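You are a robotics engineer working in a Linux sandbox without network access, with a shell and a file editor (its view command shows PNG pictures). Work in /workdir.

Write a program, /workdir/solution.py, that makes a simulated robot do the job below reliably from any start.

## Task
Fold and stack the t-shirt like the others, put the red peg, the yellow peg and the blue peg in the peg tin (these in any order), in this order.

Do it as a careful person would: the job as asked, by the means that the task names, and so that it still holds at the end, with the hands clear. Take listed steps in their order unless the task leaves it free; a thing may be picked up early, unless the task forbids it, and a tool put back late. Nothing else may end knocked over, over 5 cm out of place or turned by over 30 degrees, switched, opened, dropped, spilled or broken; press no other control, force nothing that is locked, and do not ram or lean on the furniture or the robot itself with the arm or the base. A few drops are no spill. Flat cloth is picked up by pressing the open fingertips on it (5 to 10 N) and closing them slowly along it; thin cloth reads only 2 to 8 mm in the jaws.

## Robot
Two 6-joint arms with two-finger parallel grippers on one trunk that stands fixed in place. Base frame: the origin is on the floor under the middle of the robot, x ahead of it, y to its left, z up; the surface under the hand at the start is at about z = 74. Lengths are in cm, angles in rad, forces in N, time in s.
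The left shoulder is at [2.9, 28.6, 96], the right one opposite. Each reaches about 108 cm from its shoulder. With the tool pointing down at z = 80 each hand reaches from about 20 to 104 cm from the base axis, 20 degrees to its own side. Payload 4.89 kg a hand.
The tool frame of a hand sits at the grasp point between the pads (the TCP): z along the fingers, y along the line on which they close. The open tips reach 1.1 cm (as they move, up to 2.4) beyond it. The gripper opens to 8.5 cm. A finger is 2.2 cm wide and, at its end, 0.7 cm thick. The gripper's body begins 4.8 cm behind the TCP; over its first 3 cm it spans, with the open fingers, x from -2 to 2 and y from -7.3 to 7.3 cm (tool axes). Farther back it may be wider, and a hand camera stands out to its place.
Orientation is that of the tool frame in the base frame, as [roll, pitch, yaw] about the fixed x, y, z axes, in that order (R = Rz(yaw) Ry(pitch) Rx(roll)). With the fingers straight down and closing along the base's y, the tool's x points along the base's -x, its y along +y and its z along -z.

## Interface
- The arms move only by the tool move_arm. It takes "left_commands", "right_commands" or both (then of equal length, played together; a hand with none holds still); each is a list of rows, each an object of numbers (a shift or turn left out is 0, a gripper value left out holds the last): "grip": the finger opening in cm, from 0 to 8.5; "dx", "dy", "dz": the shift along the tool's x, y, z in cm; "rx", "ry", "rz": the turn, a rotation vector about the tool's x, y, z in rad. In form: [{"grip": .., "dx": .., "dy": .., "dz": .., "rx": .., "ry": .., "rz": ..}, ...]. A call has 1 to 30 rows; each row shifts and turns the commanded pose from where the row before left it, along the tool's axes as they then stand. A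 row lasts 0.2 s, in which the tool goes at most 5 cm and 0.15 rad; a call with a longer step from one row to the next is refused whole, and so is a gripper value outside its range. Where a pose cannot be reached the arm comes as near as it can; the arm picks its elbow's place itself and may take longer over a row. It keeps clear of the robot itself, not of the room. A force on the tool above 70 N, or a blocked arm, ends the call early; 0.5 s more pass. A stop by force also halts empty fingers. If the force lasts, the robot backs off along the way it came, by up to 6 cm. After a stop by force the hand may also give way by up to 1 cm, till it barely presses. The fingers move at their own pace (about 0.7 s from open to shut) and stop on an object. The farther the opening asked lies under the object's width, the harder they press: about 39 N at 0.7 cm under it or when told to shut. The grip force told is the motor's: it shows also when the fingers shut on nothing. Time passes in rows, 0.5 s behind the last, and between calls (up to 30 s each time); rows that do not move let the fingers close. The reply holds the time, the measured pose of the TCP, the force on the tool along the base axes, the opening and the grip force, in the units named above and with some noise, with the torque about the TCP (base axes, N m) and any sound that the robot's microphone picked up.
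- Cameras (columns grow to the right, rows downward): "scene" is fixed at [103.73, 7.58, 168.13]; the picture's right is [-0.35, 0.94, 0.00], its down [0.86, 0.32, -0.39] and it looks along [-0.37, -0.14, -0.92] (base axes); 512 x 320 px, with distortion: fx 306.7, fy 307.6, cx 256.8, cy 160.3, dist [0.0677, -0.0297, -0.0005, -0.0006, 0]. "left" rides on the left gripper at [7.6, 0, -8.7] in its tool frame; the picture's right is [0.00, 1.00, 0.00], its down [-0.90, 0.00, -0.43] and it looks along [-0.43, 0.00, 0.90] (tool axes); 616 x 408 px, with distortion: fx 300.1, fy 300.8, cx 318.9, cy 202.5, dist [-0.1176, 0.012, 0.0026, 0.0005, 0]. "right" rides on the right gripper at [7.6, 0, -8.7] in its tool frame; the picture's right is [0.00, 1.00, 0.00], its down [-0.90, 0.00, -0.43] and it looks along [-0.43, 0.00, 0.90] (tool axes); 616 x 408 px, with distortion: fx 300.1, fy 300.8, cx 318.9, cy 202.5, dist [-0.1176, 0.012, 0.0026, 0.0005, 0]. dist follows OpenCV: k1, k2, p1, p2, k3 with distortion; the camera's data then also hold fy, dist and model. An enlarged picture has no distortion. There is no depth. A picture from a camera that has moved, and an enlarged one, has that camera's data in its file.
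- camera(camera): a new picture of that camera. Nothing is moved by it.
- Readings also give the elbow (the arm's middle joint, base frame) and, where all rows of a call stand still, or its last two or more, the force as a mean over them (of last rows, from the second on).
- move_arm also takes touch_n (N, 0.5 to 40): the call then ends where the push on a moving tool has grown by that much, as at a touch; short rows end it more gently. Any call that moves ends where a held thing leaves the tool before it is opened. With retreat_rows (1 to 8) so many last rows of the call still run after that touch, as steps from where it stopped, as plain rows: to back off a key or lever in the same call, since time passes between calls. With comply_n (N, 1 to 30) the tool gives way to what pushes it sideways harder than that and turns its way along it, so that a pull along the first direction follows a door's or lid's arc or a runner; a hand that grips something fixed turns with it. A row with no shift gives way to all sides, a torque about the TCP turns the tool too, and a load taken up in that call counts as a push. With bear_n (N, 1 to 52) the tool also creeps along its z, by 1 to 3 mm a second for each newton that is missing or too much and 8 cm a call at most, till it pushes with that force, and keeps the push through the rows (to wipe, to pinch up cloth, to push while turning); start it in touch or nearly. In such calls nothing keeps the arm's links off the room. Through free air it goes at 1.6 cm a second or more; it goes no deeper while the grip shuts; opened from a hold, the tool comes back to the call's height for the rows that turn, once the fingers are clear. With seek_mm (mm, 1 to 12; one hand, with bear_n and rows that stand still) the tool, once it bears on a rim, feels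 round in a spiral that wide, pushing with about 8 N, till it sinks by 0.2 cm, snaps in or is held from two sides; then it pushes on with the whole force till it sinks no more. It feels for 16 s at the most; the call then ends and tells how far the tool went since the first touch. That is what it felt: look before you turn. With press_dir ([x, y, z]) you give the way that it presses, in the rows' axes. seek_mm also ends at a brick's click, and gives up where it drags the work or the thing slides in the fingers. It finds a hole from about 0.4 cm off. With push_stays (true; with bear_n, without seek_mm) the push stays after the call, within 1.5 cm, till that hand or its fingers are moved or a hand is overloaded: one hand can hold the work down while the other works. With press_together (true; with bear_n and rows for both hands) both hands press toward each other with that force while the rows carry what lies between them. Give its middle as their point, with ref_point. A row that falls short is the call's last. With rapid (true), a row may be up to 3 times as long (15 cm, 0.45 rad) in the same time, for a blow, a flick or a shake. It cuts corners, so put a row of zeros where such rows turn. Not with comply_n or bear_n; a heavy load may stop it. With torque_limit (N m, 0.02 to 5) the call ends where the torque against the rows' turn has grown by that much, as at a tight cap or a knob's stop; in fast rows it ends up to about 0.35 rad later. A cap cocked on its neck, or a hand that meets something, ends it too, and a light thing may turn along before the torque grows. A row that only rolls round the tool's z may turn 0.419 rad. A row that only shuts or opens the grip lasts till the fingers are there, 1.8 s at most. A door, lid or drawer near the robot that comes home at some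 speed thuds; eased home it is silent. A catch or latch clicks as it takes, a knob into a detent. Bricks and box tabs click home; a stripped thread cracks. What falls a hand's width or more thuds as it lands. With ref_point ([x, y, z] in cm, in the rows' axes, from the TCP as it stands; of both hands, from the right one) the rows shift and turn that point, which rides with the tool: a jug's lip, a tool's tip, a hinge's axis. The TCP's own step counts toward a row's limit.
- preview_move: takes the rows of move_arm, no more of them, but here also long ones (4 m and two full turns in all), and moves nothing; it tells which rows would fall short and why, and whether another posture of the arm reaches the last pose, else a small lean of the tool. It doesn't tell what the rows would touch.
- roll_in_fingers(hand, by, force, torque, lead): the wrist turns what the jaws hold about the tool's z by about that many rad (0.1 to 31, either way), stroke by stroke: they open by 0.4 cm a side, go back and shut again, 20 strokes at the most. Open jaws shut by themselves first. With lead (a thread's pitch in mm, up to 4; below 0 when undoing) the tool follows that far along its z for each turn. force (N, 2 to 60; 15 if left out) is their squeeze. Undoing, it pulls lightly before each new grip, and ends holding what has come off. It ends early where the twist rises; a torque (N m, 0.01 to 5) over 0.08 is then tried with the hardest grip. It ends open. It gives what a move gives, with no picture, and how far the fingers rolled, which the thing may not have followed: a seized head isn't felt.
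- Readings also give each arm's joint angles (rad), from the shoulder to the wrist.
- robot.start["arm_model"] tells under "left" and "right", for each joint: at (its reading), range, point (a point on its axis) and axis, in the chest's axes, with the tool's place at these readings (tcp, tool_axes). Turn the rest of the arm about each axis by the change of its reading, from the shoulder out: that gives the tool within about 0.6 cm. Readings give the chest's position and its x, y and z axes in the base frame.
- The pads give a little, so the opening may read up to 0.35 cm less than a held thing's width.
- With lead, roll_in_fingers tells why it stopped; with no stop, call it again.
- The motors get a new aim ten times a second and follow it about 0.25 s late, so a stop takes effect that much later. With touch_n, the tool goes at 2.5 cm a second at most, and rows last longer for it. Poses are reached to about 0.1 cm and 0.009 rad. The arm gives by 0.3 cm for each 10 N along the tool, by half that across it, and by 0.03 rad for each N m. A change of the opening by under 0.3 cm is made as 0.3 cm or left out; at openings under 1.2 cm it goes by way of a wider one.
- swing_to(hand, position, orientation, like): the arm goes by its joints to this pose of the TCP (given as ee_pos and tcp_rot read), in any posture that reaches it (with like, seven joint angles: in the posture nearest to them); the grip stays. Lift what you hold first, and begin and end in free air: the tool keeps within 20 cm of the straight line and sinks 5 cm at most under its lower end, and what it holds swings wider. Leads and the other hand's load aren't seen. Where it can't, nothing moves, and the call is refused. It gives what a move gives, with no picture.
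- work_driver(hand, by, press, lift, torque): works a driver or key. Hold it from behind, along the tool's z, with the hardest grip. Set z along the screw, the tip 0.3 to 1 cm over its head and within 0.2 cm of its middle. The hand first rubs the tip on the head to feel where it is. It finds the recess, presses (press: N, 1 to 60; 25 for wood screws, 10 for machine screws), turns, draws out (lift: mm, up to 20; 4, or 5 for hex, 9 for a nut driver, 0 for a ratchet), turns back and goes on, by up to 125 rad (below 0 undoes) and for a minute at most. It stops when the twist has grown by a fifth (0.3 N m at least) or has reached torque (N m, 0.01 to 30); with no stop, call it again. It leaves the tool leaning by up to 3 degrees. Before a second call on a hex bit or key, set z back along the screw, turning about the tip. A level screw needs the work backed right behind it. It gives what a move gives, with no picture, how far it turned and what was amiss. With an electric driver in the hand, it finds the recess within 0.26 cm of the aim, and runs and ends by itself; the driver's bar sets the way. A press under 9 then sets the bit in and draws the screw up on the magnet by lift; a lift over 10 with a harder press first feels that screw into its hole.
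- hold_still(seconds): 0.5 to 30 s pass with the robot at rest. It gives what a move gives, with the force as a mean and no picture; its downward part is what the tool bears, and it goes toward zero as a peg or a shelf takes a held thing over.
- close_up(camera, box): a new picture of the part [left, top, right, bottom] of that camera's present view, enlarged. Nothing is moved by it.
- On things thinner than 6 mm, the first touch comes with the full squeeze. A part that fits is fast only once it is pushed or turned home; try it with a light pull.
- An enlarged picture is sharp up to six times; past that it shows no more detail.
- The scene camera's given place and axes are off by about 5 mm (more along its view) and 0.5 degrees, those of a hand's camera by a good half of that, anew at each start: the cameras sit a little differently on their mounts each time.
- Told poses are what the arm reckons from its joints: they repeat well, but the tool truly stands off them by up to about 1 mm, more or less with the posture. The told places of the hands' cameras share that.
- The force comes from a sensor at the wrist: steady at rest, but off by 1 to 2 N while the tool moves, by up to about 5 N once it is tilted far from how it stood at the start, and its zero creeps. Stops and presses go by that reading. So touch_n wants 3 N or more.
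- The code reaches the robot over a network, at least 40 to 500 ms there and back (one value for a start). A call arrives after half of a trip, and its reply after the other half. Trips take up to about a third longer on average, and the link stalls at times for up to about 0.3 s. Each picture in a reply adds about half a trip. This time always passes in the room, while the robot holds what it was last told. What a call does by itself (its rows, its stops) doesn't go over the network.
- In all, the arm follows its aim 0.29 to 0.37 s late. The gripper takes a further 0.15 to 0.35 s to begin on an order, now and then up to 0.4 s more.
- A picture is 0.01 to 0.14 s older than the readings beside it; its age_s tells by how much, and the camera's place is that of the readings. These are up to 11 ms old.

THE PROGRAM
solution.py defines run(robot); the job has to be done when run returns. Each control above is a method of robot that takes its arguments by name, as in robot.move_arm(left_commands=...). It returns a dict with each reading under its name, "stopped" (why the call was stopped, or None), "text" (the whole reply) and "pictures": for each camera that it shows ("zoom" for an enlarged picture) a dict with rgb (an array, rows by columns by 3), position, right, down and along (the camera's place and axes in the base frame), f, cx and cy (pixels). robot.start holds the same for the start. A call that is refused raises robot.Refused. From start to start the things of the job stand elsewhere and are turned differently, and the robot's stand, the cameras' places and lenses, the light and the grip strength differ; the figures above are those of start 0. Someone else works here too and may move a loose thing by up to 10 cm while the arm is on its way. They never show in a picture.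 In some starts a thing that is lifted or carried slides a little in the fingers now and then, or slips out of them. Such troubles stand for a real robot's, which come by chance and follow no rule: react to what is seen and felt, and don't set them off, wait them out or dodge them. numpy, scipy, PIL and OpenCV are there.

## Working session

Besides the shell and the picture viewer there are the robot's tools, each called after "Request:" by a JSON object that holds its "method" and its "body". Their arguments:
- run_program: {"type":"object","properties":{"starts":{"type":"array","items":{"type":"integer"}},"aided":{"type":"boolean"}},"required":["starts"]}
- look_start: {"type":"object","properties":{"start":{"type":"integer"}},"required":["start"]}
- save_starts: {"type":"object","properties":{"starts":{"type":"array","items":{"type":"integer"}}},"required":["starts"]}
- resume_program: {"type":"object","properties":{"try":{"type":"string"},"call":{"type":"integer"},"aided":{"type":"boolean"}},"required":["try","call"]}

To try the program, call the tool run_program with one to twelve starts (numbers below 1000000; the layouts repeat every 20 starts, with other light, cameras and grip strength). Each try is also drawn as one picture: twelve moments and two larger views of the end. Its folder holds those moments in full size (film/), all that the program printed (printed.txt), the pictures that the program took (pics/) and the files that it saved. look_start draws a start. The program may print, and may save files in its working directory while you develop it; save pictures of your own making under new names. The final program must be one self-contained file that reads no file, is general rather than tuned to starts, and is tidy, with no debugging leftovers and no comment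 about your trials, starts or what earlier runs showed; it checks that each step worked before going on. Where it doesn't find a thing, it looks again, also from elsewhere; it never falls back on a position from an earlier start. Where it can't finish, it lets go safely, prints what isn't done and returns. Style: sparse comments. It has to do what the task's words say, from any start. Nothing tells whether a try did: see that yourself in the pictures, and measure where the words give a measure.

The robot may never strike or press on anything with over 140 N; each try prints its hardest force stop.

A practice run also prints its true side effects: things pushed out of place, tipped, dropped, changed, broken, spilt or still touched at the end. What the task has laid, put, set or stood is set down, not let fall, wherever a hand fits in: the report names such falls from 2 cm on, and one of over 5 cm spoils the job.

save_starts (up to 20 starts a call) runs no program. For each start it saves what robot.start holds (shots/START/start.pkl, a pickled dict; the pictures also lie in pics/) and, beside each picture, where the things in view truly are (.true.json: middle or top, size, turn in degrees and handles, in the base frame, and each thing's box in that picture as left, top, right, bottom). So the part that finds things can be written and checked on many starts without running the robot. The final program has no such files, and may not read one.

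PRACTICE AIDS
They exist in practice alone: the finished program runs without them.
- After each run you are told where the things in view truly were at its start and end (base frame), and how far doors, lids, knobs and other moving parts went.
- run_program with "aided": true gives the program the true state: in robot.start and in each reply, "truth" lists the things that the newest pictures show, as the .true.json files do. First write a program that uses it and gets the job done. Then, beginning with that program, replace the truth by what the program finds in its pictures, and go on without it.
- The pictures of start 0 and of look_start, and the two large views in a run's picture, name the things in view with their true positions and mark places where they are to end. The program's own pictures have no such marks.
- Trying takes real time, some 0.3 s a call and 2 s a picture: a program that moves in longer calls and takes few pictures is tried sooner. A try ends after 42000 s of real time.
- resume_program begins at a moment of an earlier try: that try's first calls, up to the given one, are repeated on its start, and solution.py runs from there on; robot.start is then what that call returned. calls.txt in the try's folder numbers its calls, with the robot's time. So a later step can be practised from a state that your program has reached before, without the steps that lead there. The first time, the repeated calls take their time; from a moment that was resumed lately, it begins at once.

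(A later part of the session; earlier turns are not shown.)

```bash
cd /workdir && cat src/c_job.py
```

```text
# The job

STATIONS = ((46, -10), (68, -10), (57, 6), (57, -26), (78, -2), (38, -18))
PEG_OPENING = 3.8
ROUNDING = 0.55    # of a folded shirt's edge, beyond what its top shows


class Workplace:
    """The table and the rigid things on it."""

    def __init__(self, robot):
        self.arms = Arms(robot)
        self.views = []
        self.table = self.site = self.pile = self.heap = self.tin = self.tin_home = self.pile_home = None
        self.pegs = {}

    def rest(self, hand):
        return pose((48, 45 if hand == "left" else -56), 112, 0.0)

    def travel(self, poses, grip=OPEN, then=()):
        """Takes hands to their poses by way of free air, and any other hand aside."""
        aim = self.arms.aim
        to = {h: poses[h] if h in poses else self.rest(h) for h in HANDS}
        legs = [{**to, "grip": grip, "step": 11}]
        low = [h for h in HANDS if aim[h][2] < TABLE + 10 and dist(aim[h][:2], to[h][:2]) > 4]
        if low:
            legs.insert(0, {**{h: raised(aim[h], TABLE + 12 - aim[h][2]) for h in low}, "step": 8})
        return self.arms.move(*legs, *then)

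    def search(self, what, finder, fresh=True):
        """Runs finder on views of the whole table, from more and more places."""
        found = None if fresh or not self.views else finder(self.views)
        views = []
        for x, y in STATIONS:
            if found is not None:
                break
            self.travel({h: leaning(h, (x, y + 32 * SIDE[h]), 130, 0.0) for h in HANDS})
            views += [self.arms.look(h) for h in HANDS]
            if len(views) >= 4:
                self.views = views[-4:]
                found = finder(self.views)
        if found is None:
            raise GiveUp(f"{what} cannot be found")
        return found

    def peer(self, hand, xy, distance):
        yaw = angle(outward(hand, xy))
        for lean in np.arange(0, 1.0, 0.05):
            p = backed(pose(xy, TABLE, yaw, lean * outward(hand, xy)), distance)
            if reaches(hand, p):
                break
        self.travel({hand: p}, then=[{hand: p}])
        return self.arms.look(hand)

    def whole(self, cell=0.25):
        return Grid(self.table.centre, np.array([self.table.length, self.table.width]) / 2, cell)

    def on_table(self, xy):
        return self.table.distance(xy) == 0

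    def peg_in(self, grid, views, colour):
        def allowed(xy):
            return self.on_table(xy) and self.pile.distance(xy) > 2.5

        for some in [views] + [[v] for v in views if len(views) > 1]:
            peg = find_peg(grid, some, colour, allowed)
            if peg:
                return peg
        return None

    def tin_in(self, grid, views):
        return find_tin(grid, views, Box(self.table.centre, self.table.axis, 77, 117))

    def survey(self):
        near, left = self.search("the table", lambda v: find_table(Grid((65, -10), np.array([45, 85]), 0.5), v))
        self.near = near
        self.table = Box((near + 40, left - 60), (1, 0), 80, 120)
        self.pile = self.search("the pile", lambda v: find_pile(self.whole(), v, TABLE + 4), False)
        shirt = self.search("the t-shirt", lambda v: Cloth.find(self.whole(), v, TABLE + 1.5), False)
        self.heap = Box.around(shirt.points)
        self.heap.top = TABLE + 9
        self.tin = self.search("the tin", lambda v: self.tin_in(self.whole(), v), False)
        for colour in PEGS:
            self.pegs[colour] = self.search(f"the {colour} peg", lambda v: self.peg_in(self.whole(), v, colour), False)
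        self.feel_pile()
        self.size = np.array([self.pile.length, self.pile.width]) + 2 * ROUNDING
        self.middle = max(0.0, self.pile.corners()[:, 1].max() + 27)
        self.far = min(near + 43, 90.0)
        self.site = [Box((self.far - 28, self.middle), (1, 0), 50, 54), Box((self.far - 21, self.middle), (1, 0), 50, 38)]
        shift = self.pile.local(self.dock(Box((self.far - 21, self.middle), (1, 0), 46, 26)).centre)
        self.site.append(Box(self.pile.at(*(shift / 2 + (-2, 2))), self.pile.axis, *(np.abs(shift) + self.size + 7)))
        note("dock shift", shift)
        note("survey", near, left, self.middle, self.pile, self.tin, self.heap.centre, self.pegs)

    def see_pile(self):
        def finder(grid, views):
            return find_pile(grid, views, self.pile.top - 0.8)

        top = self.pile.top
        self.pile = self.pinpoint("the pile", "right", self.pile, finder, 32)
        self.pile.top = top

    def feel_pile(self):
        """Takes the pile's height from a light touch."""
        for _ in range(3):
            self.see_pile()
            p = leaning("right", self.pile.at(-4.0), TABLE + 1, 0.0)
            self.travel({"right": raised(p, 14)}, 0.0, [{"right": raised(p, 8)}])
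            touched = not self.arms.move({"right": p, "step": 0.3}, touch_n=4)
            top = self.arms.measured("right")[2]
            self.arms.move({"right": raised(p, 14)})
            note("pile top", top, touched)
            if touched and top < TABLE + 8:
                self.pile.top = top
                return
        raise GiveUp("the pile's top cannot be felt")

    def dock(self, cloth):
        """The nearest place beside the cloth at which both hands can work over the pile."""
        pile = self.pile
        best = (np.inf, None)
        for back, across in itertools.product(np.arange(0, 48, 3.0), repeat=2):
            dock = Box(pile.at(-back, across), pile.axis, 24, 20)
            rim = np.linspace(dock.corners(), np.roll(dock.corners(), 1, 0), 5).reshape(-1, 2)
            cost = back + across + 6 * (back * across > 0) + 3 * max(66 - dock.centre[0], 0)
            if cost < best[0] and self.table.distance(rim).max() == 0 and cloth.distance(rim).min() > 3.5:
                poses = {h: leaning(h, dock.at(14.5, 7.5 * SIDE[h]), pile.top + 25, angle(pile.axis) - SIDE[h] * math.pi / 2)
                         for h in HANDS}
                cost += 80 * max(0.25, *(np.linalg.norm(p[4:]) for p in poses.values()))
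                if cost < best[0] and all(reaches(h, p) for h, p in poses.items()):
                    best = (cost, pile.moved(dock.centre))
        if best[1] is None:
            raise GiveUp("the pile cannot be brought within reach of both hands")
        return best[1]

    def draw_pile(self, cloth):
        """Draws the pile in under two fingertips."""
        self.see_pile()
        self.pile_home, goal = self.pile_home or self.pile, self.dock(cloth)
        note("dock", goal)
        for _ in range(3):
            shift = goal.centre - self.pile.centre
            if np.linalg.norm(shift) < 2.5:
                return
            p = level("right", self.pile.centre, self.pile.top + 0.5 - shortfall(8), closing("right", perp(self.pile.axis)), 0.6)
            if p is None:
                break
            self.travel({"right": raised(p, 6)}, 8.0, [{"right": p, "step": 3}])
            self.arms.move({"right": p, "rows": 4}, {"right": shifted(p, shift + 0.5 * unit(shift)), "step": 1.8}, bear_n=9)
            self.arms.bearing("right", 9)
            self.arms.move({"right": raised(self.arms.aim["right"], 8), "grip": OPEN})
            self.pile = self.pile.moved(goal.centre)
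            self.see_pile()
        raise GiveUp("the pile cannot be drawn in")

    def push_pile(self, way, depth, shift):
        """Pushes the lowest shirt by the side that lies depth before the pile's middle; tells whether it could."""
        yaw = closing("right", perp(way))
        start = self.pile.centre - (self.size @ np.abs(self.pile.local(self.pile.centre + way)) / 2 + 4) * way
        p = level("right", start, TABLE + 0.3 - shortfall(OPEN), yaw, tilt=0.2 * way @ heading(yaw))
        if p is None:
            return False
        touch = shifted(p, self.pile.centre - (depth + 0.9) * way - start)
        end, clear = shifted(touch, shift), shifted(touch, shift - 3 * way)
        if not reaches("right", end):
            return False
        self.travel({"right": raised(p, 12)})
        if self.lower("right", p, 5) > 0.7:
            return False
        self.arms.move({"right": touch, "step": 1.0}, {"right": end, "step": 1.5}, {"right": end},
                       {"right": clear}, {"right": raised(clear, 12)})
        self.pile = self.pile.moved(self.pile.centre + shift)
        view = self.peer("right", self.pile.centre, 34)
        stack = find_pile(Grid(self.pile.centre, 28, 0.25), [view], self.pile.top, is_stacked)
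        note("pushed", self.pile, stack)
        if stack and stack.length < self.size[0] + 4 and stack.width < self.size[1] + 4:
            self.pile = self.pile.moved(stack.centre)
        return True

    def return_pile(self):
        """Pushes the pile back from its near and its long sides, learning where the fingers meet them."""
        home = self.pile_home
        if home is None:
            return
        depths = {(1, 0): self.size[0] / 2, (0, 1): self.size[1] / 2, (0, -1): self.size[1] / 2}
        for _ in range(8):
            along, across = -home.local(self.pile.centre)
            part = along if along < 15 else along - 7
            if abs(across) > max(0.2 * along, 0.9) and (0, np.sign(across)) in depths:
                side, shift = (0, np.sign(across)), (0, across)
            elif along > 0.7 and (1, 0) in depths:
                side, shift = (1, 0), (part, np.clip(across, -0.3 * part, 0.3 * part))
            else:
                break
            way, shift = home.at(*side) - home.centre, home.at(*shift) - home.centre
            goal = self.pile.centre + shift
            if self.push_pile(way, depths[side], shift):
                depths[side] -= np.clip((goal - self.pile.centre) @ way, -1.5, 1.5)
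            else:
                del depths[side]
        if dist(self.pile.centre, home.centre) > 4:
            raise GiveUp("the pile is not back in its place")

    def pinpoint(self, what, hand, thing, finder, distance=24):
        """Looks at a thing from close by, following it if it has been moved."""
        for _ in range(4):
            view = self.peer(hand, thing.centre, distance)
            found = finder(Grid(thing.centre, 0.8 * distance, 0.2), [view])
            if found and dist(found.centre, thing.centre) < 3:
                note("pinpoint", what, found)
                return found
            thing = found or self.search(what, lambda v: finder(self.whole(), v))
        raise GiveUp(f"{what} cannot be made out")

    def pinpoint_tin(self, hand):
        self.tin = self.pinpoint("the tin", hand, self.tin, self.tin_in)

    def pinpoint_peg(self, hand, colour):
        self.pegs[colour] = self.pinpoint(f"the {colour} peg", hand, self.pegs[colour],
                                          lambda grid, views: self.peg_in(grid, views, colour))

    def handiest(self, *places):
        return min(HANDS, key=lambda h: max(dist(xy, shoulder(h)[:2]) for xy in places))

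    def lower(self, hand, p, height=3.0):
        """Feels its way down to a pose and tells by how much it fell short."""
        self.arms.move({hand: raised(p, height)})
        self.arms.move({hand: p, "step": 0.5}, touch_n=8)
        return self.arms.measured(hand)[2] - p[2]

    def take(self, hand, p, opening, height):
        self.travel({hand: raised(p, 13)}, opening)
        if self.lower(hand, p, height) > 0.7:
            self.arms.move({hand: raised(p, 13)})
            return False
        self.arms.move({hand: self.arms.aim[hand], "grip": 0.0})
        return True

    def let_go(self, hand, opening):
        p = self.arms.aim[hand]
        self.arms.move({hand: p, "grip": opening}, {hand: backed(p, 5), "step": 2.5}, {hand: raised(backed(p, 5), 8)})

    def obstacles(self):
        return [self.pile] + [self.heap] * bool(self.heap)

    def room(self, thing, others, margin):
        """Places on the table for a thing, and how much room it has at each."""
        places = Grid(self.table.centre, np.array([self.table.length, self.table.width]) / 2, 1.0).xy.reshape(-1, 2)
        rim = np.vstack([thing.corners(), (thing.corners() + np.roll(thing.corners(), 1, 0)) / 2]) - thing.centre
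        points = places[:, None] + rim
        room = (np.array([self.table.length, self.table.width]) / 2 - np.abs(self.table.local(points))).min((1, 2)) - 1
        for box in self.site:
            room = np.minimum(room, box.distance(points).min(1))
        for box in others + self.obstacles():
            room = np.minimum(room, box.distance(points).min(1) - margin)
        return places, room

    def in_site(self, thing):
        return min(box.distance(np.vstack([thing.corners(), thing.centre])).min() for box in self.site) < 0.01

    def tin_grip(self, hand, goal):
        """The poses that hold the tin by a wall where it stands and at goal."""
        tin, best = self.tin, (np.inf, None)
        turn = wrap(2 * (angle(goal.axis) - angle(tin.axis))) / 2
        goal = goal.moved(goal.centre, heading(angle(tin.axis) + turn))
        for side in ((1, 0), (-1, 0), (0, 1), (0, -1)):
            spot = np.array(side) * (TIN[:2] / 2 - 0.2)
            yaw = closing(hand, tin.at(*spot) - tin.centre, turn)
            for lean in sorted(np.arange(-0.7, 0.71, 0.1), key=abs):
                poses = [pose(box.at(*spot), TABLE + 2.2, y, lean * heading(y)) for box, y in ((tin, yaw), (goal, yaw + turn))]
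                if abs(lean) < best[0] and all(reaches(hand, raised(p, dz)) for p in poses for dz in (0, 13)):
                    best = (abs(lean), poses)
        return best[1]

    def move_tin(self, goal):
        hand = self.handiest(self.tin.centre, goal.centre)
        for _ in range(4):
            self.pinpoint_tin(hand)
            if dist(self.tin.centre, goal.centre) < 1.5 and abs(self.tin.axis @ goal.axis) > 0.97:
                return
            poses = self.tin_grip(hand, goal)
            if poses is None:
                break
            if self.take(hand, poses[0], 3.2, 4.0):
                self.tin_home = self.tin_home or self.tin
                self.arms.move(*({hand: raised(p, 4), "step": 3} for p in poses))
                self.lower(hand, poses[1], 1.5)
                self.let_go(hand, 3.2)
                self.tin = goal
        raise GiveUp("the tin cannot be moved")

    def park_tin(self):
        hand = self.handiest(self.tin.centre)
        places, room = self.room(self.tin, [p for p in self.pegs.values()], 2.0)
        strain = np.maximum(np.linalg.norm(places - shoulder(hand)[:2], axis=1) - 96, 0)
        cost = np.linalg.norm(places - self.tin.centre, axis=1) + 2 * strain - 6 * np.minimum(room, 2)
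        for i in np.argsort(np.where(room > 0.5, cost, np.inf))[:min(np.sum(room > 0.5), 60)]:
            if self.tin_grip(hand, self.tin.moved(places[i])):
                note("park tin", places[i], room[i])
                return self.move_tin(self.tin.moved(places[i]))
        raise GiveUp("there is no room for the tin")

    def carry_peg(self, hand, colour, goal, opening):
        """Sets a peg down at goal and tells whether it arrived in the fingers."""
        self.pinpoint_peg(hand, colour)
        peg = self.pegs[colour]
        start = level(hand, peg.centre, TABLE + 0.3, closing(hand, perp(peg.axis)), 0.2)
        end = level(hand, goal.centre, goal.top + 0.3, closing(hand, perp(goal.axis)), 0.3)
        if start is None or end is None:
            raise GiveUp(f"the {colour} peg is out of reach")
        if not self.take(hand, start, PEG_OPENING, 3.0):
            return False
        way = np.linspace(start, end, max(math.ceil(dist(start[:2], end[:2]) / 4), 2))
        below = [np.where(box.distance(way[:, :2]) < 9, box.top, TABLE + 1.6) for box in self.obstacles() + [self.tin]]
        way[:, 2] += np.max(below, axis=0) + 0.8 - TABLE
        held = 0.9 < self.arms.gap(hand) < 3.0 and self.arms.move(*({hand: p} for p in way))
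        if held:
            self.lower(hand, end, way[-1, 2] - end[2])
            self.pegs[colour] = goal
        self.let_go(hand, opening if held else PEG_OPENING)
        return held

    def park_peg(self, colour):
        for _ in range(4):
            peg = self.pegs[colour]
            others = [p for c, p in self.pegs.items() if c != colour] + [self.tin] + [self.tin_home] * bool(self.tin_home)
            places, room = self.room(peg.moved(peg.centre, (1, 0)), others, 2.5)
            costs = {}
            for h in HANDS:
                far = np.maximum(np.linalg.norm(places - shoulder(h)[:2], axis=1), dist(peg.centre, shoulder(h)[:2]))
                strain = np.maximum(far - 90, 0) + 8 * (h != self.handiest(self.tin.centre))
                costs[h] = 0.05 * np.linalg.norm(places - peg.centre, axis=1) + 0.5 * strain - np.minimum(room, 4)
                costs[h][room < 0.5] = np.inf
            hand = min(HANDS, key=lambda h: costs[h].min())
            i = np.argmin(costs[hand])
            note("park peg", colour, hand, places[i], room[i])
            if np.isinf(costs[hand][i]):
                break
            if self.carry_peg(hand, colour, peg.moved(places[i], (1, 0)), PEG_OPENING):
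                return
        raise GiveUp(f"the {colour} peg cannot be put aside")

    def clear_site(self):
        for _ in range(3):
            if self.in_site(self.tin):
                self.park_tin()
            strays = [colour for colour in PEGS if self.in_site(self.pegs[colour])]
            for colour in strays:
                self.park_peg(colour)
            if not strays:
                return
            for i, colour in enumerate(PEGS):
                self.pegs[colour] = self.search(f"the {colour} peg", lambda v: self.peg_in(self.whole(), v, colour), i == 0)

    def pegs_inside(self, hand):
        """Looks into the tin; gives the places of the pegs that lie in it."""
        self.pinpoint_tin(hand)
        view, grid = self.arms.look(hand), Grid(self.tin.centre, 9, 0.15)
        inner = Box(self.tin.centre, self.tin.axis, TIN[0] - 0.5, TIN[1] - 0.5).distance(grid.xy) == 0
        masks = {colour: grid.agreed([view], TABLE + 1.6, COLOURS[colour])[0] & inner for colour in PEGS}
        return {colour: grid.xy[m] for colour, m in masks.items() if m.sum() * grid.cell ** 2 > 3}

    def fill_tin(self):
        if self.tin_home:
            self.move_tin(self.tin_home)
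        for _ in range(9):
            inside = self.pegs_inside(self.handiest(self.tin.centre))
            note("inside", {c: p.mean(0) for c, p in inside.items()})
            todo = [colour for colour in PEGS if colour not in inside]
            if not todo:
                return
            colour = todo[0]
            hand = self.handiest(self.tin.centre, self.pegs[colour].centre)
            if max(dist(thing.centre, shoulder(hand)[:2]) for thing in (self.tin, self.pegs[colour])) > 101:
                halfway = self.pegs[colour].moved((self.near + 12, self.middle), (1, 0))
                self.carry_peg(self.handiest(self.pegs[colour].centre), colour, halfway, PEG_OPENING)
                continue
            taken = np.concatenate([self.tin.local(p)[:, 0] for p in inside.values()] + [[99.0]])
            slot = max((-3.1, 3.1, 0.0), key=lambda s: min(np.abs(taken - s).min(), 3.0))
            self.carry_peg(hand, colour, Box(self.tin.at(slot), perp(self.tin.axis), 8, 2.1, TABLE + 0.4), 2.8)
        raise GiveUp("not all pegs are in the tin")
```

```bash
cd /workdir && cat src/a_motion.py src/b_vision.py
```

```text
"""Fold the t-shirt, lay it on the pile, then put the three pegs in their tin."""
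import itertools
import math

import cv2
import numpy as np
from scipy import ndimage, optimize
from scipy.spatial.transform import Rotation

TABLE = 74.0
HANDS = ("left", "right")
SIDE = {"left": 1, "right": -1}
OTHER = {"left": "right", "right": "left"}
OPEN = 8.5
TIP = 2.4          # shut fingertips beyond the TCP
STIFFNESS = 33.0   # N per cm along the tool
REACH = 80.0       # shoulder to first wrist joint, short of the straight arm


class GiveUp(Exception):
    pass


def unit(v):
    v = np.asarray(v, float)
    return v / max(np.linalg.norm(v), 1e-9)


def heading(a):
    return np.array([math.cos(a), math.sin(a)])


def angle(v):
    return math.atan2(v[1], v[0])


def perp(v):
    return np.array([-v[1], v[0]], float)


def wrap(a):
    return (a + math.pi) % (2 * math.pi) - math.pi


def dist(a, b):
    return float(np.linalg.norm(np.subtract(a, b)))


# A pose is [x, y, z, yaw, lean x, lean y]: the place of the shut fingertips, the turn about the
# vertical (at 0 the jaws close along y) and the way in which the fingers point off the vertical.

def pose(xy, z, yaw, lean=(0.0, 0.0)):
    return np.array([xy[0], xy[1], z, yaw, lean[0], lean[1]], float)


def raised(p, dz):
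    return p + [0, 0, dz, 0, 0, 0]


def shifted(p, xy):
    return p + [*xy, 0, 0, 0, 0]


def tool_frame(p):
    c, s = math.cos(p[3]), math.sin(p[3])
    R = cv2.Rodrigues(np.array([p[5], -p[4], 0.0]))[0] @ np.array([[-c, -s, 0], [-s, c, 0], [0, 0, -1.0]])
    return p[:3] - TIP * R[:, 2], R


def pose_of(tcp, R, near_yaw):
    lean = unit(R[:2, 2]) * math.acos(np.clip(-R[2, 2], -1, 1))
    upright = cv2.Rodrigues(np.array([-lean[1], lean[0], 0.0]))[0] @ R
    yaw = near_yaw + wrap(angle(-upright[:2, 0]) - near_yaw)
    return np.r_[tcp + TIP * R[:, 2], yaw, lean]


def shoulder(hand):
    return np.array([6.0, 42.0 * SIDE[hand], 96.0])


def outward(hand, xy):
    return unit(np.asarray(xy[:2]) - shoulder(hand)[:2])


def reaches(hand, p):
    tcp, R = tool_frame(p)
    w = tcp - 24.2 * R[:, 2] - shoulder(hand)
    r = math.sqrt(max(w[0] ** 2 + w[1] ** 2 - 13.4 ** 2, 1.0))
    a = angle(w) + SIDE[hand] * math.atan2(13.4, r)
    k = np.cross(R[:, 2], [-math.sin(a), math.cos(a), 0])
    if np.linalg.norm(k) < 0.35 or abs(p[3] - a) > 2.7:
        return False
    k = unit(k)
    return 22 < math.hypot(r - 10 * k[:2] @ heading(a), w[2] - 10 * k[2]) < REACH


def leaning(hand, xy, z, yaw, lean=(0.0, 0.0)):
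    """The pose, with its lean given up for one away from the shoulder as far as the reach asks for."""
    for more in np.arange(0, 1.0, 0.025):
        p = pose(xy, z, yaw, np.multiply(lean, max(1 - 4 * more, 0)) + more * outward(hand, xy))
        if reaches(hand, p):
            break
    return p


def level(hand, xy, z, yaw, play=0.0, tilt=0.0):
    """The nearest pose in reach with both fingertips at one height, turned by play at most; or None."""
    options = itertools.product(np.arange(-play, play + 0.01, 0.1), np.arange(-0.8, 0.81, 0.05))
    for turn, lean in sorted(options, key=lambda o: 1.5 * abs(o[0]) + abs(o[1] - tilt)):
        p = pose(xy, z + 1.1 * abs(math.sin(lean)), yaw + turn, lean * heading(yaw + turn))
        if reaches(hand, p) and reaches(hand, raised(p, 8)):
            return p
    return None


def closing(hand, way, turn=0.0):
    """The easier yaw at which the jaws close along way, for a hand that is to turn by turn afterwards."""
    easy = -0.45 * SIDE[hand] - turn / 2
    return easy + wrap(2 * (angle(way) - math.pi / 2 - easy)) / 2


def backed(p, by):
    return p - np.r_[by * tool_frame(p)[1][:, 2], 0, 0, 0]


def shortfall(gap):
    """How far the fingertips stand back at this opening."""
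    return 1.3 * (gap / OPEN) ** 2


def camera_axes(picture):
    return np.array([picture["right"], picture["down"], picture["along"]], float)


class Arms:
    def __init__(self, robot):
        self.robot = robot
        self.reply = robot.start
        self.aim = {h: self.measured(h, 0.0) for h in HANDS}
        self.mounts = {}
        for h in HANDS:
            (tcp, R), picture = self.frame(h), robot.start["pictures"][h]
            self.mounts[h] = R.T @ (picture["position"] - tcp), camera_axes(picture) @ R

    def frame(self, hand):
        return (np.array(self.reply[hand + "_ee_pos"], float),
                Rotation.from_euler("xyz", self.reply[hand + "_tcp_rot"]).as_matrix())

    def measured(self, hand, near_yaw=None):
        return pose_of(*self.frame(hand), self.aim[hand][3] if near_yaw is None else near_yaw)

    def gap(self, hand):
        return self.reply[hand + "_finger_gap"]

    def look(self, hand):
        reply = self.robot.camera(camera=hand)
        note("look", hand, reply=reply)
        picture = reply["pictures"][hand]
        offset, axes = self.mounts[hand]
        R = camera_axes(picture).T @ axes
        tool = np.array(picture["position"]) - R @ offset, R
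        self.aim[hand] = np.r_[pose_of(*tool, 0.0)[:3], self.aim[hand][3:]]
        return View(picture, tool, self.gap(hand))

    def bearing(self, hand, push):
        """Takes the commanded place from the reading of a hand at rest that pushes with this force."""
        self.aim[hand] = np.r_[backed(self.measured(hand), -push / STIFFNESS)[:3], self.aim[hand][3:]]

    def move(self, *legs, **options):
        """Plays legs in turn and tells whether they ran to their end. A leg gives poses by hand, and may
        give a grip (set as it begins), a step (cm a row) and a least number of rows."""
        hands = [h for h in HANDS if any(h in leg for leg in legs)]
        here = {h: self.aim[h] for h in hands}
        track = []
        for leg in legs:
            to = {h: here[h] if leg.get(h) is None else leg[h] for h in hands}
            step = leg.get("step", 4.5)
            turn = 0.13 if step <= 4.5 else 0.36
            n = max(leg.get("rows", 1), *(math.ceil(max(
                (dist(to[h][:3], here[h][:3]) + TIP * dist(to[h][4:], here[h][4:])) / step,
                (abs(to[h][3] - here[h][3]) + dist(to[h][4:], here[h][4:])) / turn)) for h in hands))
            for i in range(1, n + 1):
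                track.append({h: (here[h] + (to[h] - here[h]) * i / n,
                                  leg.get("grip") if i == 1 and h in leg else None) for h in hands})
            here = to
        size = math.ceil(len(track) / math.ceil(len(track) / 30))
        return all(self._play(track[i:i + size], hands, options) for i in range(0, len(track), size))

    def _play(self, track, hands, options):
        args = dict(options)
        for h in hands:
            rows = args[h + "_commands"] = []
            at, R = tool_frame(self.aim[h])
            for p, grip in (t[h] for t in track):
                to, S = tool_frame(p)
                shift, turn = R.T @ (to - at), Rotation.from_matrix(R.T @ S).as_rotvec()
                if np.linalg.norm(shift) > 4.9 or np.linalg.norm(turn) > 0.147:
                    args["rapid"] = True
                rows.append(dict(zip(("dx", "dy", "dz", "rx", "ry", "rz"), map(float, np.r_[shift, turn]))))
                if grip is not None:
                    rows[-1]["grip"] = float(grip)
                at, R = to, S
        self.reply = self.robot.move_arm(**args)
        note("move", len(track), {h: track[-1][h][0] for h in hands}, reply=self.reply)
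        stopped = bool(self.reply["stopped"])
        for h in hands:
            wanted = track[-1][h][0]
            now = self.measured(h, wanted[3] if not stopped else (wanted[3] + self.aim[h][3]) / 2)
            short = dist(now[:2], wanted[:2]) > 0.8 or abs(now[2] - wanted[2]) > 2.2
            self.aim[h] = now if stopped or short else wanted
        return not stopped


# Seeing

SHIRT_OUTLINE = np.array([(0, 0), (0, 15), (22.8, 15), (21.2, 18), (29.2, 24.1), (36.7, 13.9), (40, 6), (41, 5.2),
                          (39.3, 2.5), (39, 0)])   # half of it: up from the hem, out from the middle
TIN = np.array([13.0, 11.0, 4.5])
PEGS = ("red", "yellow", "blue")


class View:
    """A hand camera's picture, scaled so that the table top is white."""

    def __init__(self, picture, tool, gap):
        self.tool, self.gap = tool, gap
        self.at = np.array(picture["position"], float)
        self.axes = camera_axes(picture)
        self.focal = np.array([picture["f"], picture.get("fy", picture["f"])])
        self.centre = np.array([picture["cx"], picture["cy"]])
        self.lens = np.array(picture.get("dist", np.zeros(5)), float)
        rgb = picture["rgb"].astype(np.float32)
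        px = rgb[::4, ::4].reshape(-1, 3)
        pale = px.min(1)
        lo, hi = np.percentile(pale, [80, 95])
        self.rgb = rgb / np.median(px[(pale >= lo) & (pale <= hi)], axis=0)

    def sample(self, points):
        """Colours at an array of places, and where the picture shows them clear of the fingers."""
        ray = (points - self.at).astype(np.float32)
        q = ray @ self.axes.T.astype(np.float32)
        depth = np.maximum(q[..., 2], 1e-2)
        x, y = q[..., 0] / depth, q[..., 1] / depth
        r2 = np.minimum(x * x + y * y, 3.0)
        k1, k2, p1, p2, k3 = self.lens
        g = 1 + r2 * (k1 + r2 * (k2 + r2 * k3))
        u = (x * g + 2 * p1 * x * y + p2 * (r2 + 2 * x * x)) * self.focal[0] + self.centre[0]
        v = (y * g + p1 * (r2 + 2 * y * y) + 2 * p2 * x * y) * self.focal[1] + self.centre[1]
        rows, cols = self.rgb.shape[:2]
        seen = (r2 < 2.4) & (u > 1) & (u < cols - 2) & (v > 1) & (v < rows - 2)
        tcp, R = self.tool
        eye, d = R.T @ (self.at - tcp), ray @ R.astype(np.float32)
        tips = TIP - shortfall(self.gap) + 0.7
        for plane, end, free in ((1.3, tips, 0.5), (-1.3, tips, 0.5), (2.2, -1.5, 1.3), (2.2, -4.0, 9.0)):
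            t = (plane - eye[0]) / np.minimum(d[..., 0], -1e-3)
            seen &= (eye[2] + t * d[..., 2] > end) | (np.abs(eye[1] + t * d[..., 1]) < self.gap / 2 - free)
        return cv2.remap(self.rgb, u.astype(np.float32), v.astype(np.float32), cv2.INTER_LINEAR), seen


class Grid:
    """A raster on the table: rows run along x, columns along y."""

    def __init__(self, centre, half, cell):
        self.cell = cell
        self.origin = np.asarray(centre[:2], float) - half
        shape = np.round(2 * np.broadcast_to(half, 2) / cell).astype(int) + 1
        self.xy = self.origin + cell * np.indices(shape).transpose(1, 2, 0)
        self.samples = {}

    def sample(self, view, z):
        if (view, z) not in self.samples:
            self.samples[view, z] = view.sample(np.dstack([self.xy, np.full(self.xy.shape[:2], z)]))
        return self.samples[view, z]

    def index(self, xy):
        return (np.asarray(xy) - self.origin) / self.cell

    def read(self, field, xy):
        return ndimage.map_coordinates(field, self.index(xy).reshape(-1, 2).T, order=1, mode="nearest")

    def agreed(self, views, z, test):
        """Cells that pass the test in every view that shows them, and cells that some view shows."""
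        shown = np.zeros(self.xy.shape[:2], bool)
        passed = ~shown
        for view in views:
            rgb, seen = self.sample(view, z)
            passed &= test(*rgb.transpose(2, 0, 1)) | ~seen
            shown |= seen
        return passed & shown, shown

    def disc(self, radius):
        n = 2 * max(round(radius / self.cell), 1) + 1
        return cv2.getStructuringElement(cv2.MORPH_ELLIPSE, (n, n))

    def morph(self, mask, how, radius):
        return cv2.morphologyEx(mask.astype(np.uint8), how, self.disc(radius)) > 0

    def blobs(self, mask, least_area):
        count, labels, stats, _ = cv2.connectedComponentsWithStats(mask.astype(np.uint8))
        order = sorted(range(1, count), key=lambda i: -stats[i, 4])
        return [labels == i for i in order if stats[i, 4] * self.cell ** 2 >= least_area]


COLOURS = {
    "green": lambda r, g, b: (g > 1.3 * r + 0.01) & (g > 1.2 * b + 0.01),
    "blue": lambda r, g, b: (b > 1.6 * r + 0.02) & (b > 1.25 * g + 0.02),
    "red": lambda r, g, b: (r > 2.6 * g + 0.03) & (r > 2.4 * b + 0.03),
    "yellow": lambda r, g, b: (g > 1.9 * b + 0.06) & (r > 0.95 * g) & (r < 1.6 * g),
    "pale": lambda r, g, b: (np.minimum(np.minimum(r, g), b) > 0.45) & (np.abs(r - b) < 0.2 * g),
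}


def is_shirt(r, g, b):
    return COLOURS["green"](r, g, b) | ((g > 1.6 * b + 0.04) & (r < 1.3 * g))


class Box:
    """A rectangle on the table with its length along axis."""

    def __init__(self, centre, axis, length, width, top=TABLE):
        self.centre, self.axis = np.array(centre, float), unit(axis)
        self.length, self.width, self.top = length, width, top

    @classmethod
    def around(cls, points):
        centre, size, turn = cv2.minAreaRect(points.astype(np.float32))
        axis = heading(math.radians(turn))
        return cls(centre, axis if size[0] > size[1] else perp(axis), max(size), min(size))

    def local(self, xy):
        return (np.asarray(xy) - self.centre) @ np.array([self.axis, perp(self.axis)]).T

    def at(self, along, across=0.0):
        return self.centre + np.multiply.outer(along, self.axis) + np.multiply.outer(across, perp(self.axis))

    def corners(self):
        return self.at(np.array([1, 1, -1, -1]) * self.length / 2, np.array([1, -1, -1, 1]) * self.width / 2)

    def distance(self, xy):
        return np.linalg.norm(np.maximum(np.abs(self.local(xy)) - [self.length / 2, self.width / 2], 0), axis=-1)

    def moved(self, centre, axis=None):
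        return Box(centre, self.axis if axis is None else axis, self.length, self.width, self.top)


def find_table(grid, views):
    """The x of the near edge and the y of the left one."""
    pale = np.zeros(grid.xy.shape[:2], bool)
    for view in views:
        pale |= grid.agreed([view], TABLE, COLOURS["pale"])[0]
    found = grid.blobs(grid.morph(pale, cv2.MORPH_OPEN, 1.5), 2000)
    if not found:
        return None
    top = found[0]
    near = np.median(np.where(top, grid.xy[..., 0], np.inf).min(0)[top.any(0)])
    rows = top.any(1) & (grid.xy[:, 0, 0] < near + 50)
    return float(near), float(np.percentile(np.where(top, grid.xy[..., 1], -np.inf).max(1)[rows], 75))


def find_peg(grid, views, colour, allowed):
    mask = grid.agreed(views, TABLE + 1.0, COLOURS[colour])[0]
    best = None
    for blob in grid.blobs(grid.morph(mask, cv2.MORPH_CLOSE, 0.4), 3.0):
        points = grid.xy[blob]
        middle = points.mean(0)
        axis = np.linalg.eigh(np.cov(points.T))[1][:, 1]
        local = (points - middle) @ np.array([axis, perp(axis)]).T
        length, width = np.ptp(local, axis=0)
        if 4.5 < length < 10 and 0.7 < width < 3.8 and allowed(middle):
            peg = Box(middle + axis * (local[:, 0].max() + local[:, 0].min()) / 2, axis, length, 2.1)
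            if best is None or abs(length - 8) < abs(best.length - 8):
                best = peg
    return best


def find_tin(grid, views, table):
    """Matches the tin's light rim, with the darker and yellower inside that it bounds."""
    layers = []
    for view in views:
        rgb, seen = grid.sample(view, TABLE + TIN[2])
        r, g, b = np.log(rgb + 0.05).transpose(2, 0, 1)
        behind = grid.xy + (grid.xy - view.at[:2]) * TIN[2] / (view.at[2] - TABLE - TIN[2])
        seen = seen & (table.distance(behind) == 0)
        usable = (seen & (g > -1.6) & (np.abs(r - g) < 0.35) & (np.abs(g - b) < 0.8)).astype(np.float32)
        layers.append((g * usable, np.clip(g - b, 0, 0.25) * usable, usable))
    n = round(10 / grid.cell)
    offsets = (np.indices((2 * n + 1, 2 * n + 1)).transpose(1, 2, 0) - n) * grid.cell
    best = (0.0, None)
    for turn in np.arange(0, math.pi, math.pi / 36):
        local = Box((0, 0), heading(turn), 0, 0).local(offsets)
        q = np.abs(local) - TIN[:2] / 2 + 1.2
        depth = np.linalg.norm(np.maximum(q, 0), axis=2) + np.minimum(q.max(2), 0) - 1.2
        bands = [np.exp(-((depth + 0.15) / 0.25) ** 2), np.exp(-((depth + 0.9) / 0.35) ** 2),
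                 depth < -1, (depth > 1) & (depth < 3)]
        bands = [(band / band.sum()).astype(np.float32) for band in bands]
        total = count = 0
        for light, yellow, usable in layers:
            cover = [cv2.filter2D(usable, -1, band) for band in bands]
            rim, wall, inside, around = (cv2.filter2D(image, -1, band) / np.maximum(c, 0.05)
                                         for image, band, c in zip((light, light, yellow, yellow), bands, cover))
            whole = (cover[0] > 0.8) & (cover[1] > 0.55) & (cover[2] > 0.15) & (cover[3] > 0.3)
            total = total + whole * (rim - wall + inside - around)
            count = count + whole
        score = total / np.maximum(count, 1)
        cell = np.unravel_index(np.argmax(score), score.shape)
        if score[cell] > best[0]:
            best = (score[cell], Box(grid.xy[cell], heading(turn), TIN[0], TIN[1], TABLE + TIN[2]))
    note("tin score", best[0])
    return best[1] if best[0] > 0.12 else None


def is_stacked(r, g, b):
    return COLOURS["green"](r, g, b) | COLOURS["blue"](r, g, b)


def find_pile(grid, views, top, test=COLOURS["blue"]):
    """The top of the pile, with the axis toward its collar."""
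    mask = grid.agreed(views, top, test)[0]
    found = grid.blobs(grid.morph(mask, cv2.MORPH_OPEN, 0.4), 150)
    if not found:
        return None
    points = grid.xy[ndimage.binary_fill_holes(found[0])]
    pile = Box.around(points)
    along = pile.local(points)[:, 0]
    # The shoulders slope, so the collar's end is the emptier one.
    if np.sum(along > pile.length / 2 - 1.5) > np.sum(along < 1.5 - pile.length / 2):
        pile.axis = -pile.axis
    pile.top = top
    return pile


class Cloth:
    """The shirt's outline as it lies."""

    def __init__(self, grid, mask, sun):
        self.grid, self.mask = grid, mask
        self.points = grid.xy[mask]
        self.area = len(self.points) * grid.cell ** 2
        self.centre = self.points.mean(0)
        self.print = grid.xy[sun & mask]
        self.print_area = len(self.print) * grid.cell ** 2
        self.depth = (ndimage.distance_transform_edt(mask) - ndimage.distance_transform_edt(~mask)
                      - (mask - 0.5)) * grid.cell
        line = max(cv2.findContours(mask.astype(np.uint8), cv2.RETR_EXTERNAL, cv2.CHAIN_APPROX_NONE)[0], key=len)
        line = ndimage.gaussian_filter1d(grid.origin + line[:, 0, ::-1] * grid.cell, 1.0, axis=0, mode="wrap")
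        run = np.r_[0, np.cumsum(np.linalg.norm(np.diff(line, axis=0), axis=1))]
        self.edge = np.stack([np.interp(np.arange(0, run[-1], 0.25), run, c) for c in line.T], 1)

    @classmethod
    def find(cls, grid, views, z=TABLE + 0.4):
        green, shown = grid.agreed(views, z, COLOURS["green"])
        found = grid.blobs(grid.morph(green, cv2.MORPH_CLOSE, 0.5), 80)
        if not found:
            return None
        hull = np.zeros(green.shape, np.uint8)
        cv2.fillConvexPoly(hull, cv2.convexHull(np.argwhere(found[0])[:, ::-1].astype(np.int32)), 1)
        mask = found[0] | (grid.agreed(views, z, is_shirt)[0] & (hull > 0))
        mask = ndimage.binary_fill_holes(grid.morph(mask, cv2.MORPH_CLOSE, 0.4))
        cloth = cls(grid, grid.blobs(grid.morph(mask, cv2.MORPH_OPEN, 0.25), 1)[0],
                    grid.agreed(views, z, COLOURS["yellow"])[0])
        cloth.unseen = grid.xy[grid.morph(cloth.mask, cv2.MORPH_DILATE, 0.75) & ~shown]
        return cloth

    def inside(self, xy):
        """How deep places lie inside the outline; below 0 outside it."""
        return self.grid.read(self.depth, xy)

    def tip(self, score):
        """The place on the outline that scores best, and the way it points."""
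        end = self.edge[score > score.max() - 0.25]
        end = end[np.linalg.norm(end - self.edge[np.argmax(score)], axis=1) < 3].mean(0)
        near = self.points[np.linalg.norm(self.points - end, axis=1) < 4]
        return end, unit(end - near.mean(0))

    def farthest(self, xy):
        return self.tip(np.linalg.norm(self.edge - xy, axis=1))

    def extreme(self, way, near=None, within=5.0):
        score = self.edge @ unit(way)
        if near is not None:
            score = score - 5 * np.maximum(np.linalg.norm(self.edge - near, axis=1) - within, 0)
        return self.tip(score)

    def box(self, way):
        """The least rectangle around it, with the axis that lies nearest to way."""
        box = Box.around(self.points)
        turn = wrap(4 * (angle(box.axis) - angle(way))) / 4
        box = box.moved(box.centre, heading(angle(way) + turn))
        box.length, box.width = np.ptp(box.local(self.points), axis=0)
        return box

    def bulge(self, box):
        """How far anything sticks out of the sides or the foot of a folded shirt."""
        local = box.local(self.points)
        worst = 0.0
        for out, along, size in ((local[:, 1], 0, box.length), (-local[:, 1], 0, box.length), (-local[:, 0], 1, box.width)):
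            edge = [out[np.abs(local[:, along] - t) < 0.5].max(initial=0) for t in np.linspace(-0.35, 0.35, 12) * size]
            worst = max(worst, out.max() - np.median(edge))
        return worst

    def corners(self, span=3.5, widest=2.3):
        """Indices and angles of the outline's convex corners."""
        k = round(span / 0.25)
        a, b = np.roll(self.edge, k, 0) - self.edge, np.roll(self.edge, -k, 0) - self.edge
        opening = np.arccos(np.clip((a * b).sum(1) / np.linalg.norm(a, axis=1) / np.linalg.norm(b, axis=1), -1, 1))
        opening[self.inside(self.edge + (a + b) / 3) < 0] = math.pi
        sharpest = opening <= ndimage.minimum_filter1d(opening, 2 * k + 1, mode="wrap")
        return [(i, opening[i]) for i in np.flatnonzero(sharpest & (opening < widest))]

    def hem(self):
        """The hem's corners and the way up the body: a straight edge of its length between two square corners."""
        best, n = (1.8, None), len(self.edge)
        for (i, _), (j, _) in itertools.permutations(self.corners(), 2):
            a, b = self.edge[i], self.edge[j]
            width = dist(a, b)
            if not 24.5 < width < 32.5 or (j - i) % n * 0.25 > width + 6:
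                continue
            along = unit(b - a)
            up = perp(along) * np.sign(perp(along) @ (self.centre - a))
            bow = np.abs((self.edge[np.arange(i, i + (j - i) % n) % n] - a) @ up).max()
            sides = [self.edge[(i - np.arange(12, 52, 4)) % n] - a, self.edge[(j + np.arange(12, 52, 4)) % n] - b]
            skew = max(np.abs(np.arctan2(s @ along, s @ up)).mean() for s in sides)
            cost = bow / 2.5 + skew / 0.4 + abs(width - 29.3) / 5
            if cost < 3: note("hem candidate", a, b, round(width, 1), round(bow, 1), round(skew, 2), round(cost, 2))
            if cost < best[0]:
                best = (cost, (a, b, up))
        return best[1]

    def fit_shirt(self, hem):
        """The frame of the spread shirt (origin in the hem's middle, axis up the body) and what is amiss."""
        a, b, up = hem
        half = np.concatenate([np.linspace(p, q, max(round(dist(p, q)), 1), endpoint=False)
                               for p, q in zip(SHIRT_OUTLINE, SHIRT_OUTLINE[1:])])
        body = half[(half[:, 0] < 18) | (half[:, 1] < 12)]
        body = np.vstack([body, body * [1, -1]])

        def frame(v):
            return Box(v[:2], heading(v[2] / 20), 0, 0)

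        def misfit(v):
            return self.inside(frame(v).at(*body.T))

        start = np.r_[(a + b) / 2, 20 * angle(up)]
        v = optimize.least_squares(misfit, start, loss="soft_l1", f_scale=0.5, diff_step=None, x_scale=1.0).x
        shirt = frame(v)
        local = shirt.local(self.points)
        sleeves = [np.sum((local[:, 0] > 15) & (s * local[:, 1] > 15.5)) * self.grid.cell ** 2 for s in (1, -1)]
        return shirt, float(np.percentile(np.abs(misfit(v)), 92)), min(sleeves)
```

```bash
cd /workdir && grep -n -A45 "^FAULT" runs/015_start13/log.txt | cut -c1-260
```

```text
191:FAULT ['stack', 0, 0.6, ['left']]
192-  #138 t=323.6 r=67 move 4 {left:[64.0 -7.1 102.3|-1.65|0.18 -0.15]} l(e=0.3 g=2.48 F=[1 0 0])
193-  #139 t=325.9 r=43 move 4 {left:[64.0 -7.1 102.3|-1.65|0.18 -0.15]} l(e=0.3 g=0.00 F=[1 0 0])
194-failed
195-put down ['right']
196-  #140 t=330.2 r=90 move 15 {left:[48.0 45.0 112.0|0.00|0.00 0.00] right:[68.0 -10.0 99.0|1.49|0.00 0.00]} l(e=0.1 g=0.00 F=[1 0 0]) r(e=0.4 g=0.64 F=[ 0  0 -1])
197-  #141 t=332.4 r=69 move 6 {right:[68.0 -10.0 76.0|1.49|0.00 0.00]} r(e=0.2 g=0.64 F=[-1  0  4])
198-  #142 t=335.4 r=114 move 4 {left:[48.0 45.0 125.0|0.00|0.00 0.00] right:[68.0 -10.0 89.0|1.49|0.00 0.00]} l(e=0.1 g=3.60 F=[0 0 0]) r(e=0.3 g=3.64 F=[ 0  1 -1])
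199-  #143 t=337.5 r=32 move 2 {left:[48.0 45.0 112.0|0.00|0.00 0.00] right:[68.0 -12.4 85.2|1.41|-0.03 -0.20]} l(e=0.1 g=8.52 F=[0 0 0]) r(e=0.3 g=8.48 F=[0 1 0])
200-  #144 t=338.9 r=15 move 2 {right:[68.0 -12.4 78.2|1.41|-0.03 -0.20]} r(e=0.3 g=8.48 F=[0 1 0])
201-  #145 t=342.0 r=99 move 10 {right:[68.0 -12.4 73.2|1.41|-0.03 -0.20]} r(e=0.7 g=8.61 F=[0 1 3]) STOP stopped in row 10 (right hand): the force on the tool changed by as much as was asked; the
202-  #146 t=344.7 r=64 move 8 {left:[48.0 45.0 112.0|0.00|0.00 0.00] right:[50.5 -23.3 85.2|-0.17|0.20 -0.03]} l(e=0.1 g=8.52 F=[0 0 0]) r(e=0.0 g=8.48 F=[1 1 0])
203-  #147 t=346.1 r=4 move 2 {right:[50.5 -23.3 78.2|-0.17|0.20 -0.03]} r(e=0.1 g=8.48 F=[0 1 0])
204-  #148 t=349.2 r=8 move 10 {right:[50.5 -23.3 73.2|-0.17|0.20 -0.03]} r(e=0.1 g=8.48 F=[0 0 0])
205-  #149 t=353.8 r=20 move 18 {right:[61.8 -28.8 85.2|-0.17|0.20 -0.03]} r(e=0.0 g=8.48 F=[0 1 0])
206-  #150 t=355.7 r=5 move 4 {left:[48.0 45.0 112.0|0.00|0.00 0.00] right:[76.9 -31.3 108.0|0.15|0.00 0.00]} l(e=0.1 g=8.52 F=[ 1 -1  1]) r(e=0.1 g=8.48 F=[ 0  1 -1])
207-  #151 t=355.7 r=2 look right truth [[60.0, -7.0, 74.1], [60.2, -10.8, 75.1], [69.2, -7.3, 75.4], [66.5, -5.4, 74.1]] neck [72.6, -12.3, 74.3] open 0.18 top 82.2 blue [76.4, -30.1, 77.1] -7.0/0 yellow [76.9, -31.5, 75.0] -10.0/0
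208-pushed Box(76.9,-31.3 -10deg 21.8x18.0 top 77.9) Box(75.8,-30.2 -6deg 21.3x17.6 top 77.9)
209-  #152 t=357.9 r=6 move 3 {left:[48.0 45.0 112.0|0.00|0.00 0.00] right:[60.6 -27.6 85.2|-0.17|0.20 -0.03]} l(e=0.1 g=8.52 F=[ 0 -1  0]) r(e=0.2 g=8.48 F=[0 1 0])
210-  #153 t=359.2 r=4 move 2 {right:[60.6 -27.6 78.2|-0.17|0.20 -0.03]} r(e=0.2 g=8.48 F=[ 0  0 -1])
211-  #154 t=362.3 r=8 move 10 {right:[60.6 -27.6 73.2|-0.17|0.20 -0.03]} r(e=0.2 g=8.48 F=[ 0  1 -1])
212-  #155 t=365.7 r=10 move 11 {right:[63.2 -28.5 85.2|-0.17|0.20 -0.03]} r(e=0.1 g=8.48 F=[0 1 0])
213-  #156 t=367.5 r=6 move 4 {left:[48.0 45.0 112.0|0.00|0.00 0.00] right:[77.0 -30.8 108.0|0.16|0.00 0.00]} l(e=0.1 g=8.52 F=[0 0 0]) r(e=0.1 g=8.48 F=[0 1 0])
214-  #157 t=367.5 r=2 look right blue [77.5, -30.5, 77.1] -7.0/0 yellow [78.0, -31.8, 75.0] -9.0/0
215-pushed Box(77.0,-30.8 -10deg 21.8x18.0 top 77.9) Box(77.0,-30.6 -5deg 21.3x17.6 top 77.9)
216-put down []
217-  #158 t=370.1 r=6 move 5 {left:[48.0 45.0 112.0|0.00|0.00 0.00] right:[79.2 -17.2 85.2|1.41|-0.03 -0.20]} l(e=0.1 g=8.52 F=[0 0 0]) r(e=0.1 g=8.48 F=[0 0 0])
218-  #159 t=371.7 r=5 move 2 {right:[79.2 -17.2 78.2|1.41|-0.03 -0.20]} r(e=0.2 g=8.48 F=[0 1 0])
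219-  #160 t=374.7 r=11 move 10 {right:[79.2 -17.2 73.2|1.41|-0.03 -0.20]} r(e=0.2 g=8.48 F=[0 1 1])
220-  #161 t=380.2 r=30 move 22 {right:[76.2 -35.1 85.2|1.41|-0.03 -0.20]} r(e=0.2 g=8.48 F=[0 0 0])
221-  #162 t=382.4 r=8 move 6 {left:[48.0 45.0 112.0|0.00|0.00 0.00] right:[74.0 -48.4 108.0|-0.09|0.00 0.00]} l(e=0.1 g=8.52 F=[0 0 0]) r(e=0.1 g=8.48 F=[0 1 0])
222-  #163 t=382.4 r=2 look right blue [74.2, -47.7, 77.1] -11.0/0 yellow [74.8, -48.7, 75.0] -13.0/0
223-pushed Box(74.0,-48.4 -10deg 21.8x18.0 top 77.9) Box(73.7,-47.7 -9deg 21.3x17.7 top 77.9)
224-  #164 t=385.3 r=8 move 6 {left:[90.5 22.0 97.9|-0.23|0.10 -0.02] right:[48.0 -56.0 112.0|0.00|0.00 0.00]} l(e=0.5 g=8.52 F=[ 0 -1 -1]) r(e=0.2 g=8.48 F=[0 1 0])
225-  #165 t=385.3 r=3 look left
226-tin score 0.56
227-pinpoint the tin Box(92.8,21.4 100deg 13.0x11.0 top 78.5)
228-  #166 t=389.1 r=11 move 2 {left:[91.7 27.6 89.2|0.17|-0.00 -0.00] right:[48.0 -56.0 112.0|0.00|0.00 0.00]} l(e=0.1 g=3.20 F=[ 0 -1  0]) r(e=0.2 g=3.20 F=[0 1 0])
229-  #167 t=390.5 r=4 move 2 {left:[91.7 27.6 80.2|0.17|-0.00 -0.00]} l(e=0.1 g=3.20 F=[0 0 1])
230-  #168 t=393.1 r=8 move 8 {left:[91.7 27.6 76.2|0.17|-0.00 -0.00]} l(e=0.1 g=3.20 F=[0 0 1])
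231-  #169 t=394.9 r=7 move 1 {left:[91.7 27.6 76.2|0.17|-0.00 -0.00]} l(e=0.1 g=0.29 F=[ 0 -1  1])
232-  #170 t=397.0 r=8 move 4 {left:[87.0 27.7 80.2|0.09|-0.00 -0.00]} l(e=0.1 g=0.29 F=[ 1  0 -1])
233-  #171 t=398.3 r=5 move 1 {left:[87.0 27.7 77.7|0.09|-0.00 -0.00]} l(e=0.1 g=0.29 F=[ 0 -1 -1])
234-  #172 t=400.0 r=6 move 3 {left:[87.0 27.7 76.2|0.09|-0.00 -0.00]} l(e=0.1 g=0.29 F=[0 0 0])
235-  #173 t=402.6 r=7 move 5 {left:[87.0 27.7 89.2|0.09|-0.00 -0.00]} l(e=0.1 g=3.20 F=[ 0 -1  0])
236-  #174 t=404.7 r=5 move 2 {left:[87.5 21.4 98.0|-0.25|0.00 0.00] right:[48.0 -56.0 112.0|0.00|0.00 0.00]} l(e=0.0 g=8.48 F=[0 0 0]) r(e=0.2 g=8.52 F=[ 0  0 -1])
```

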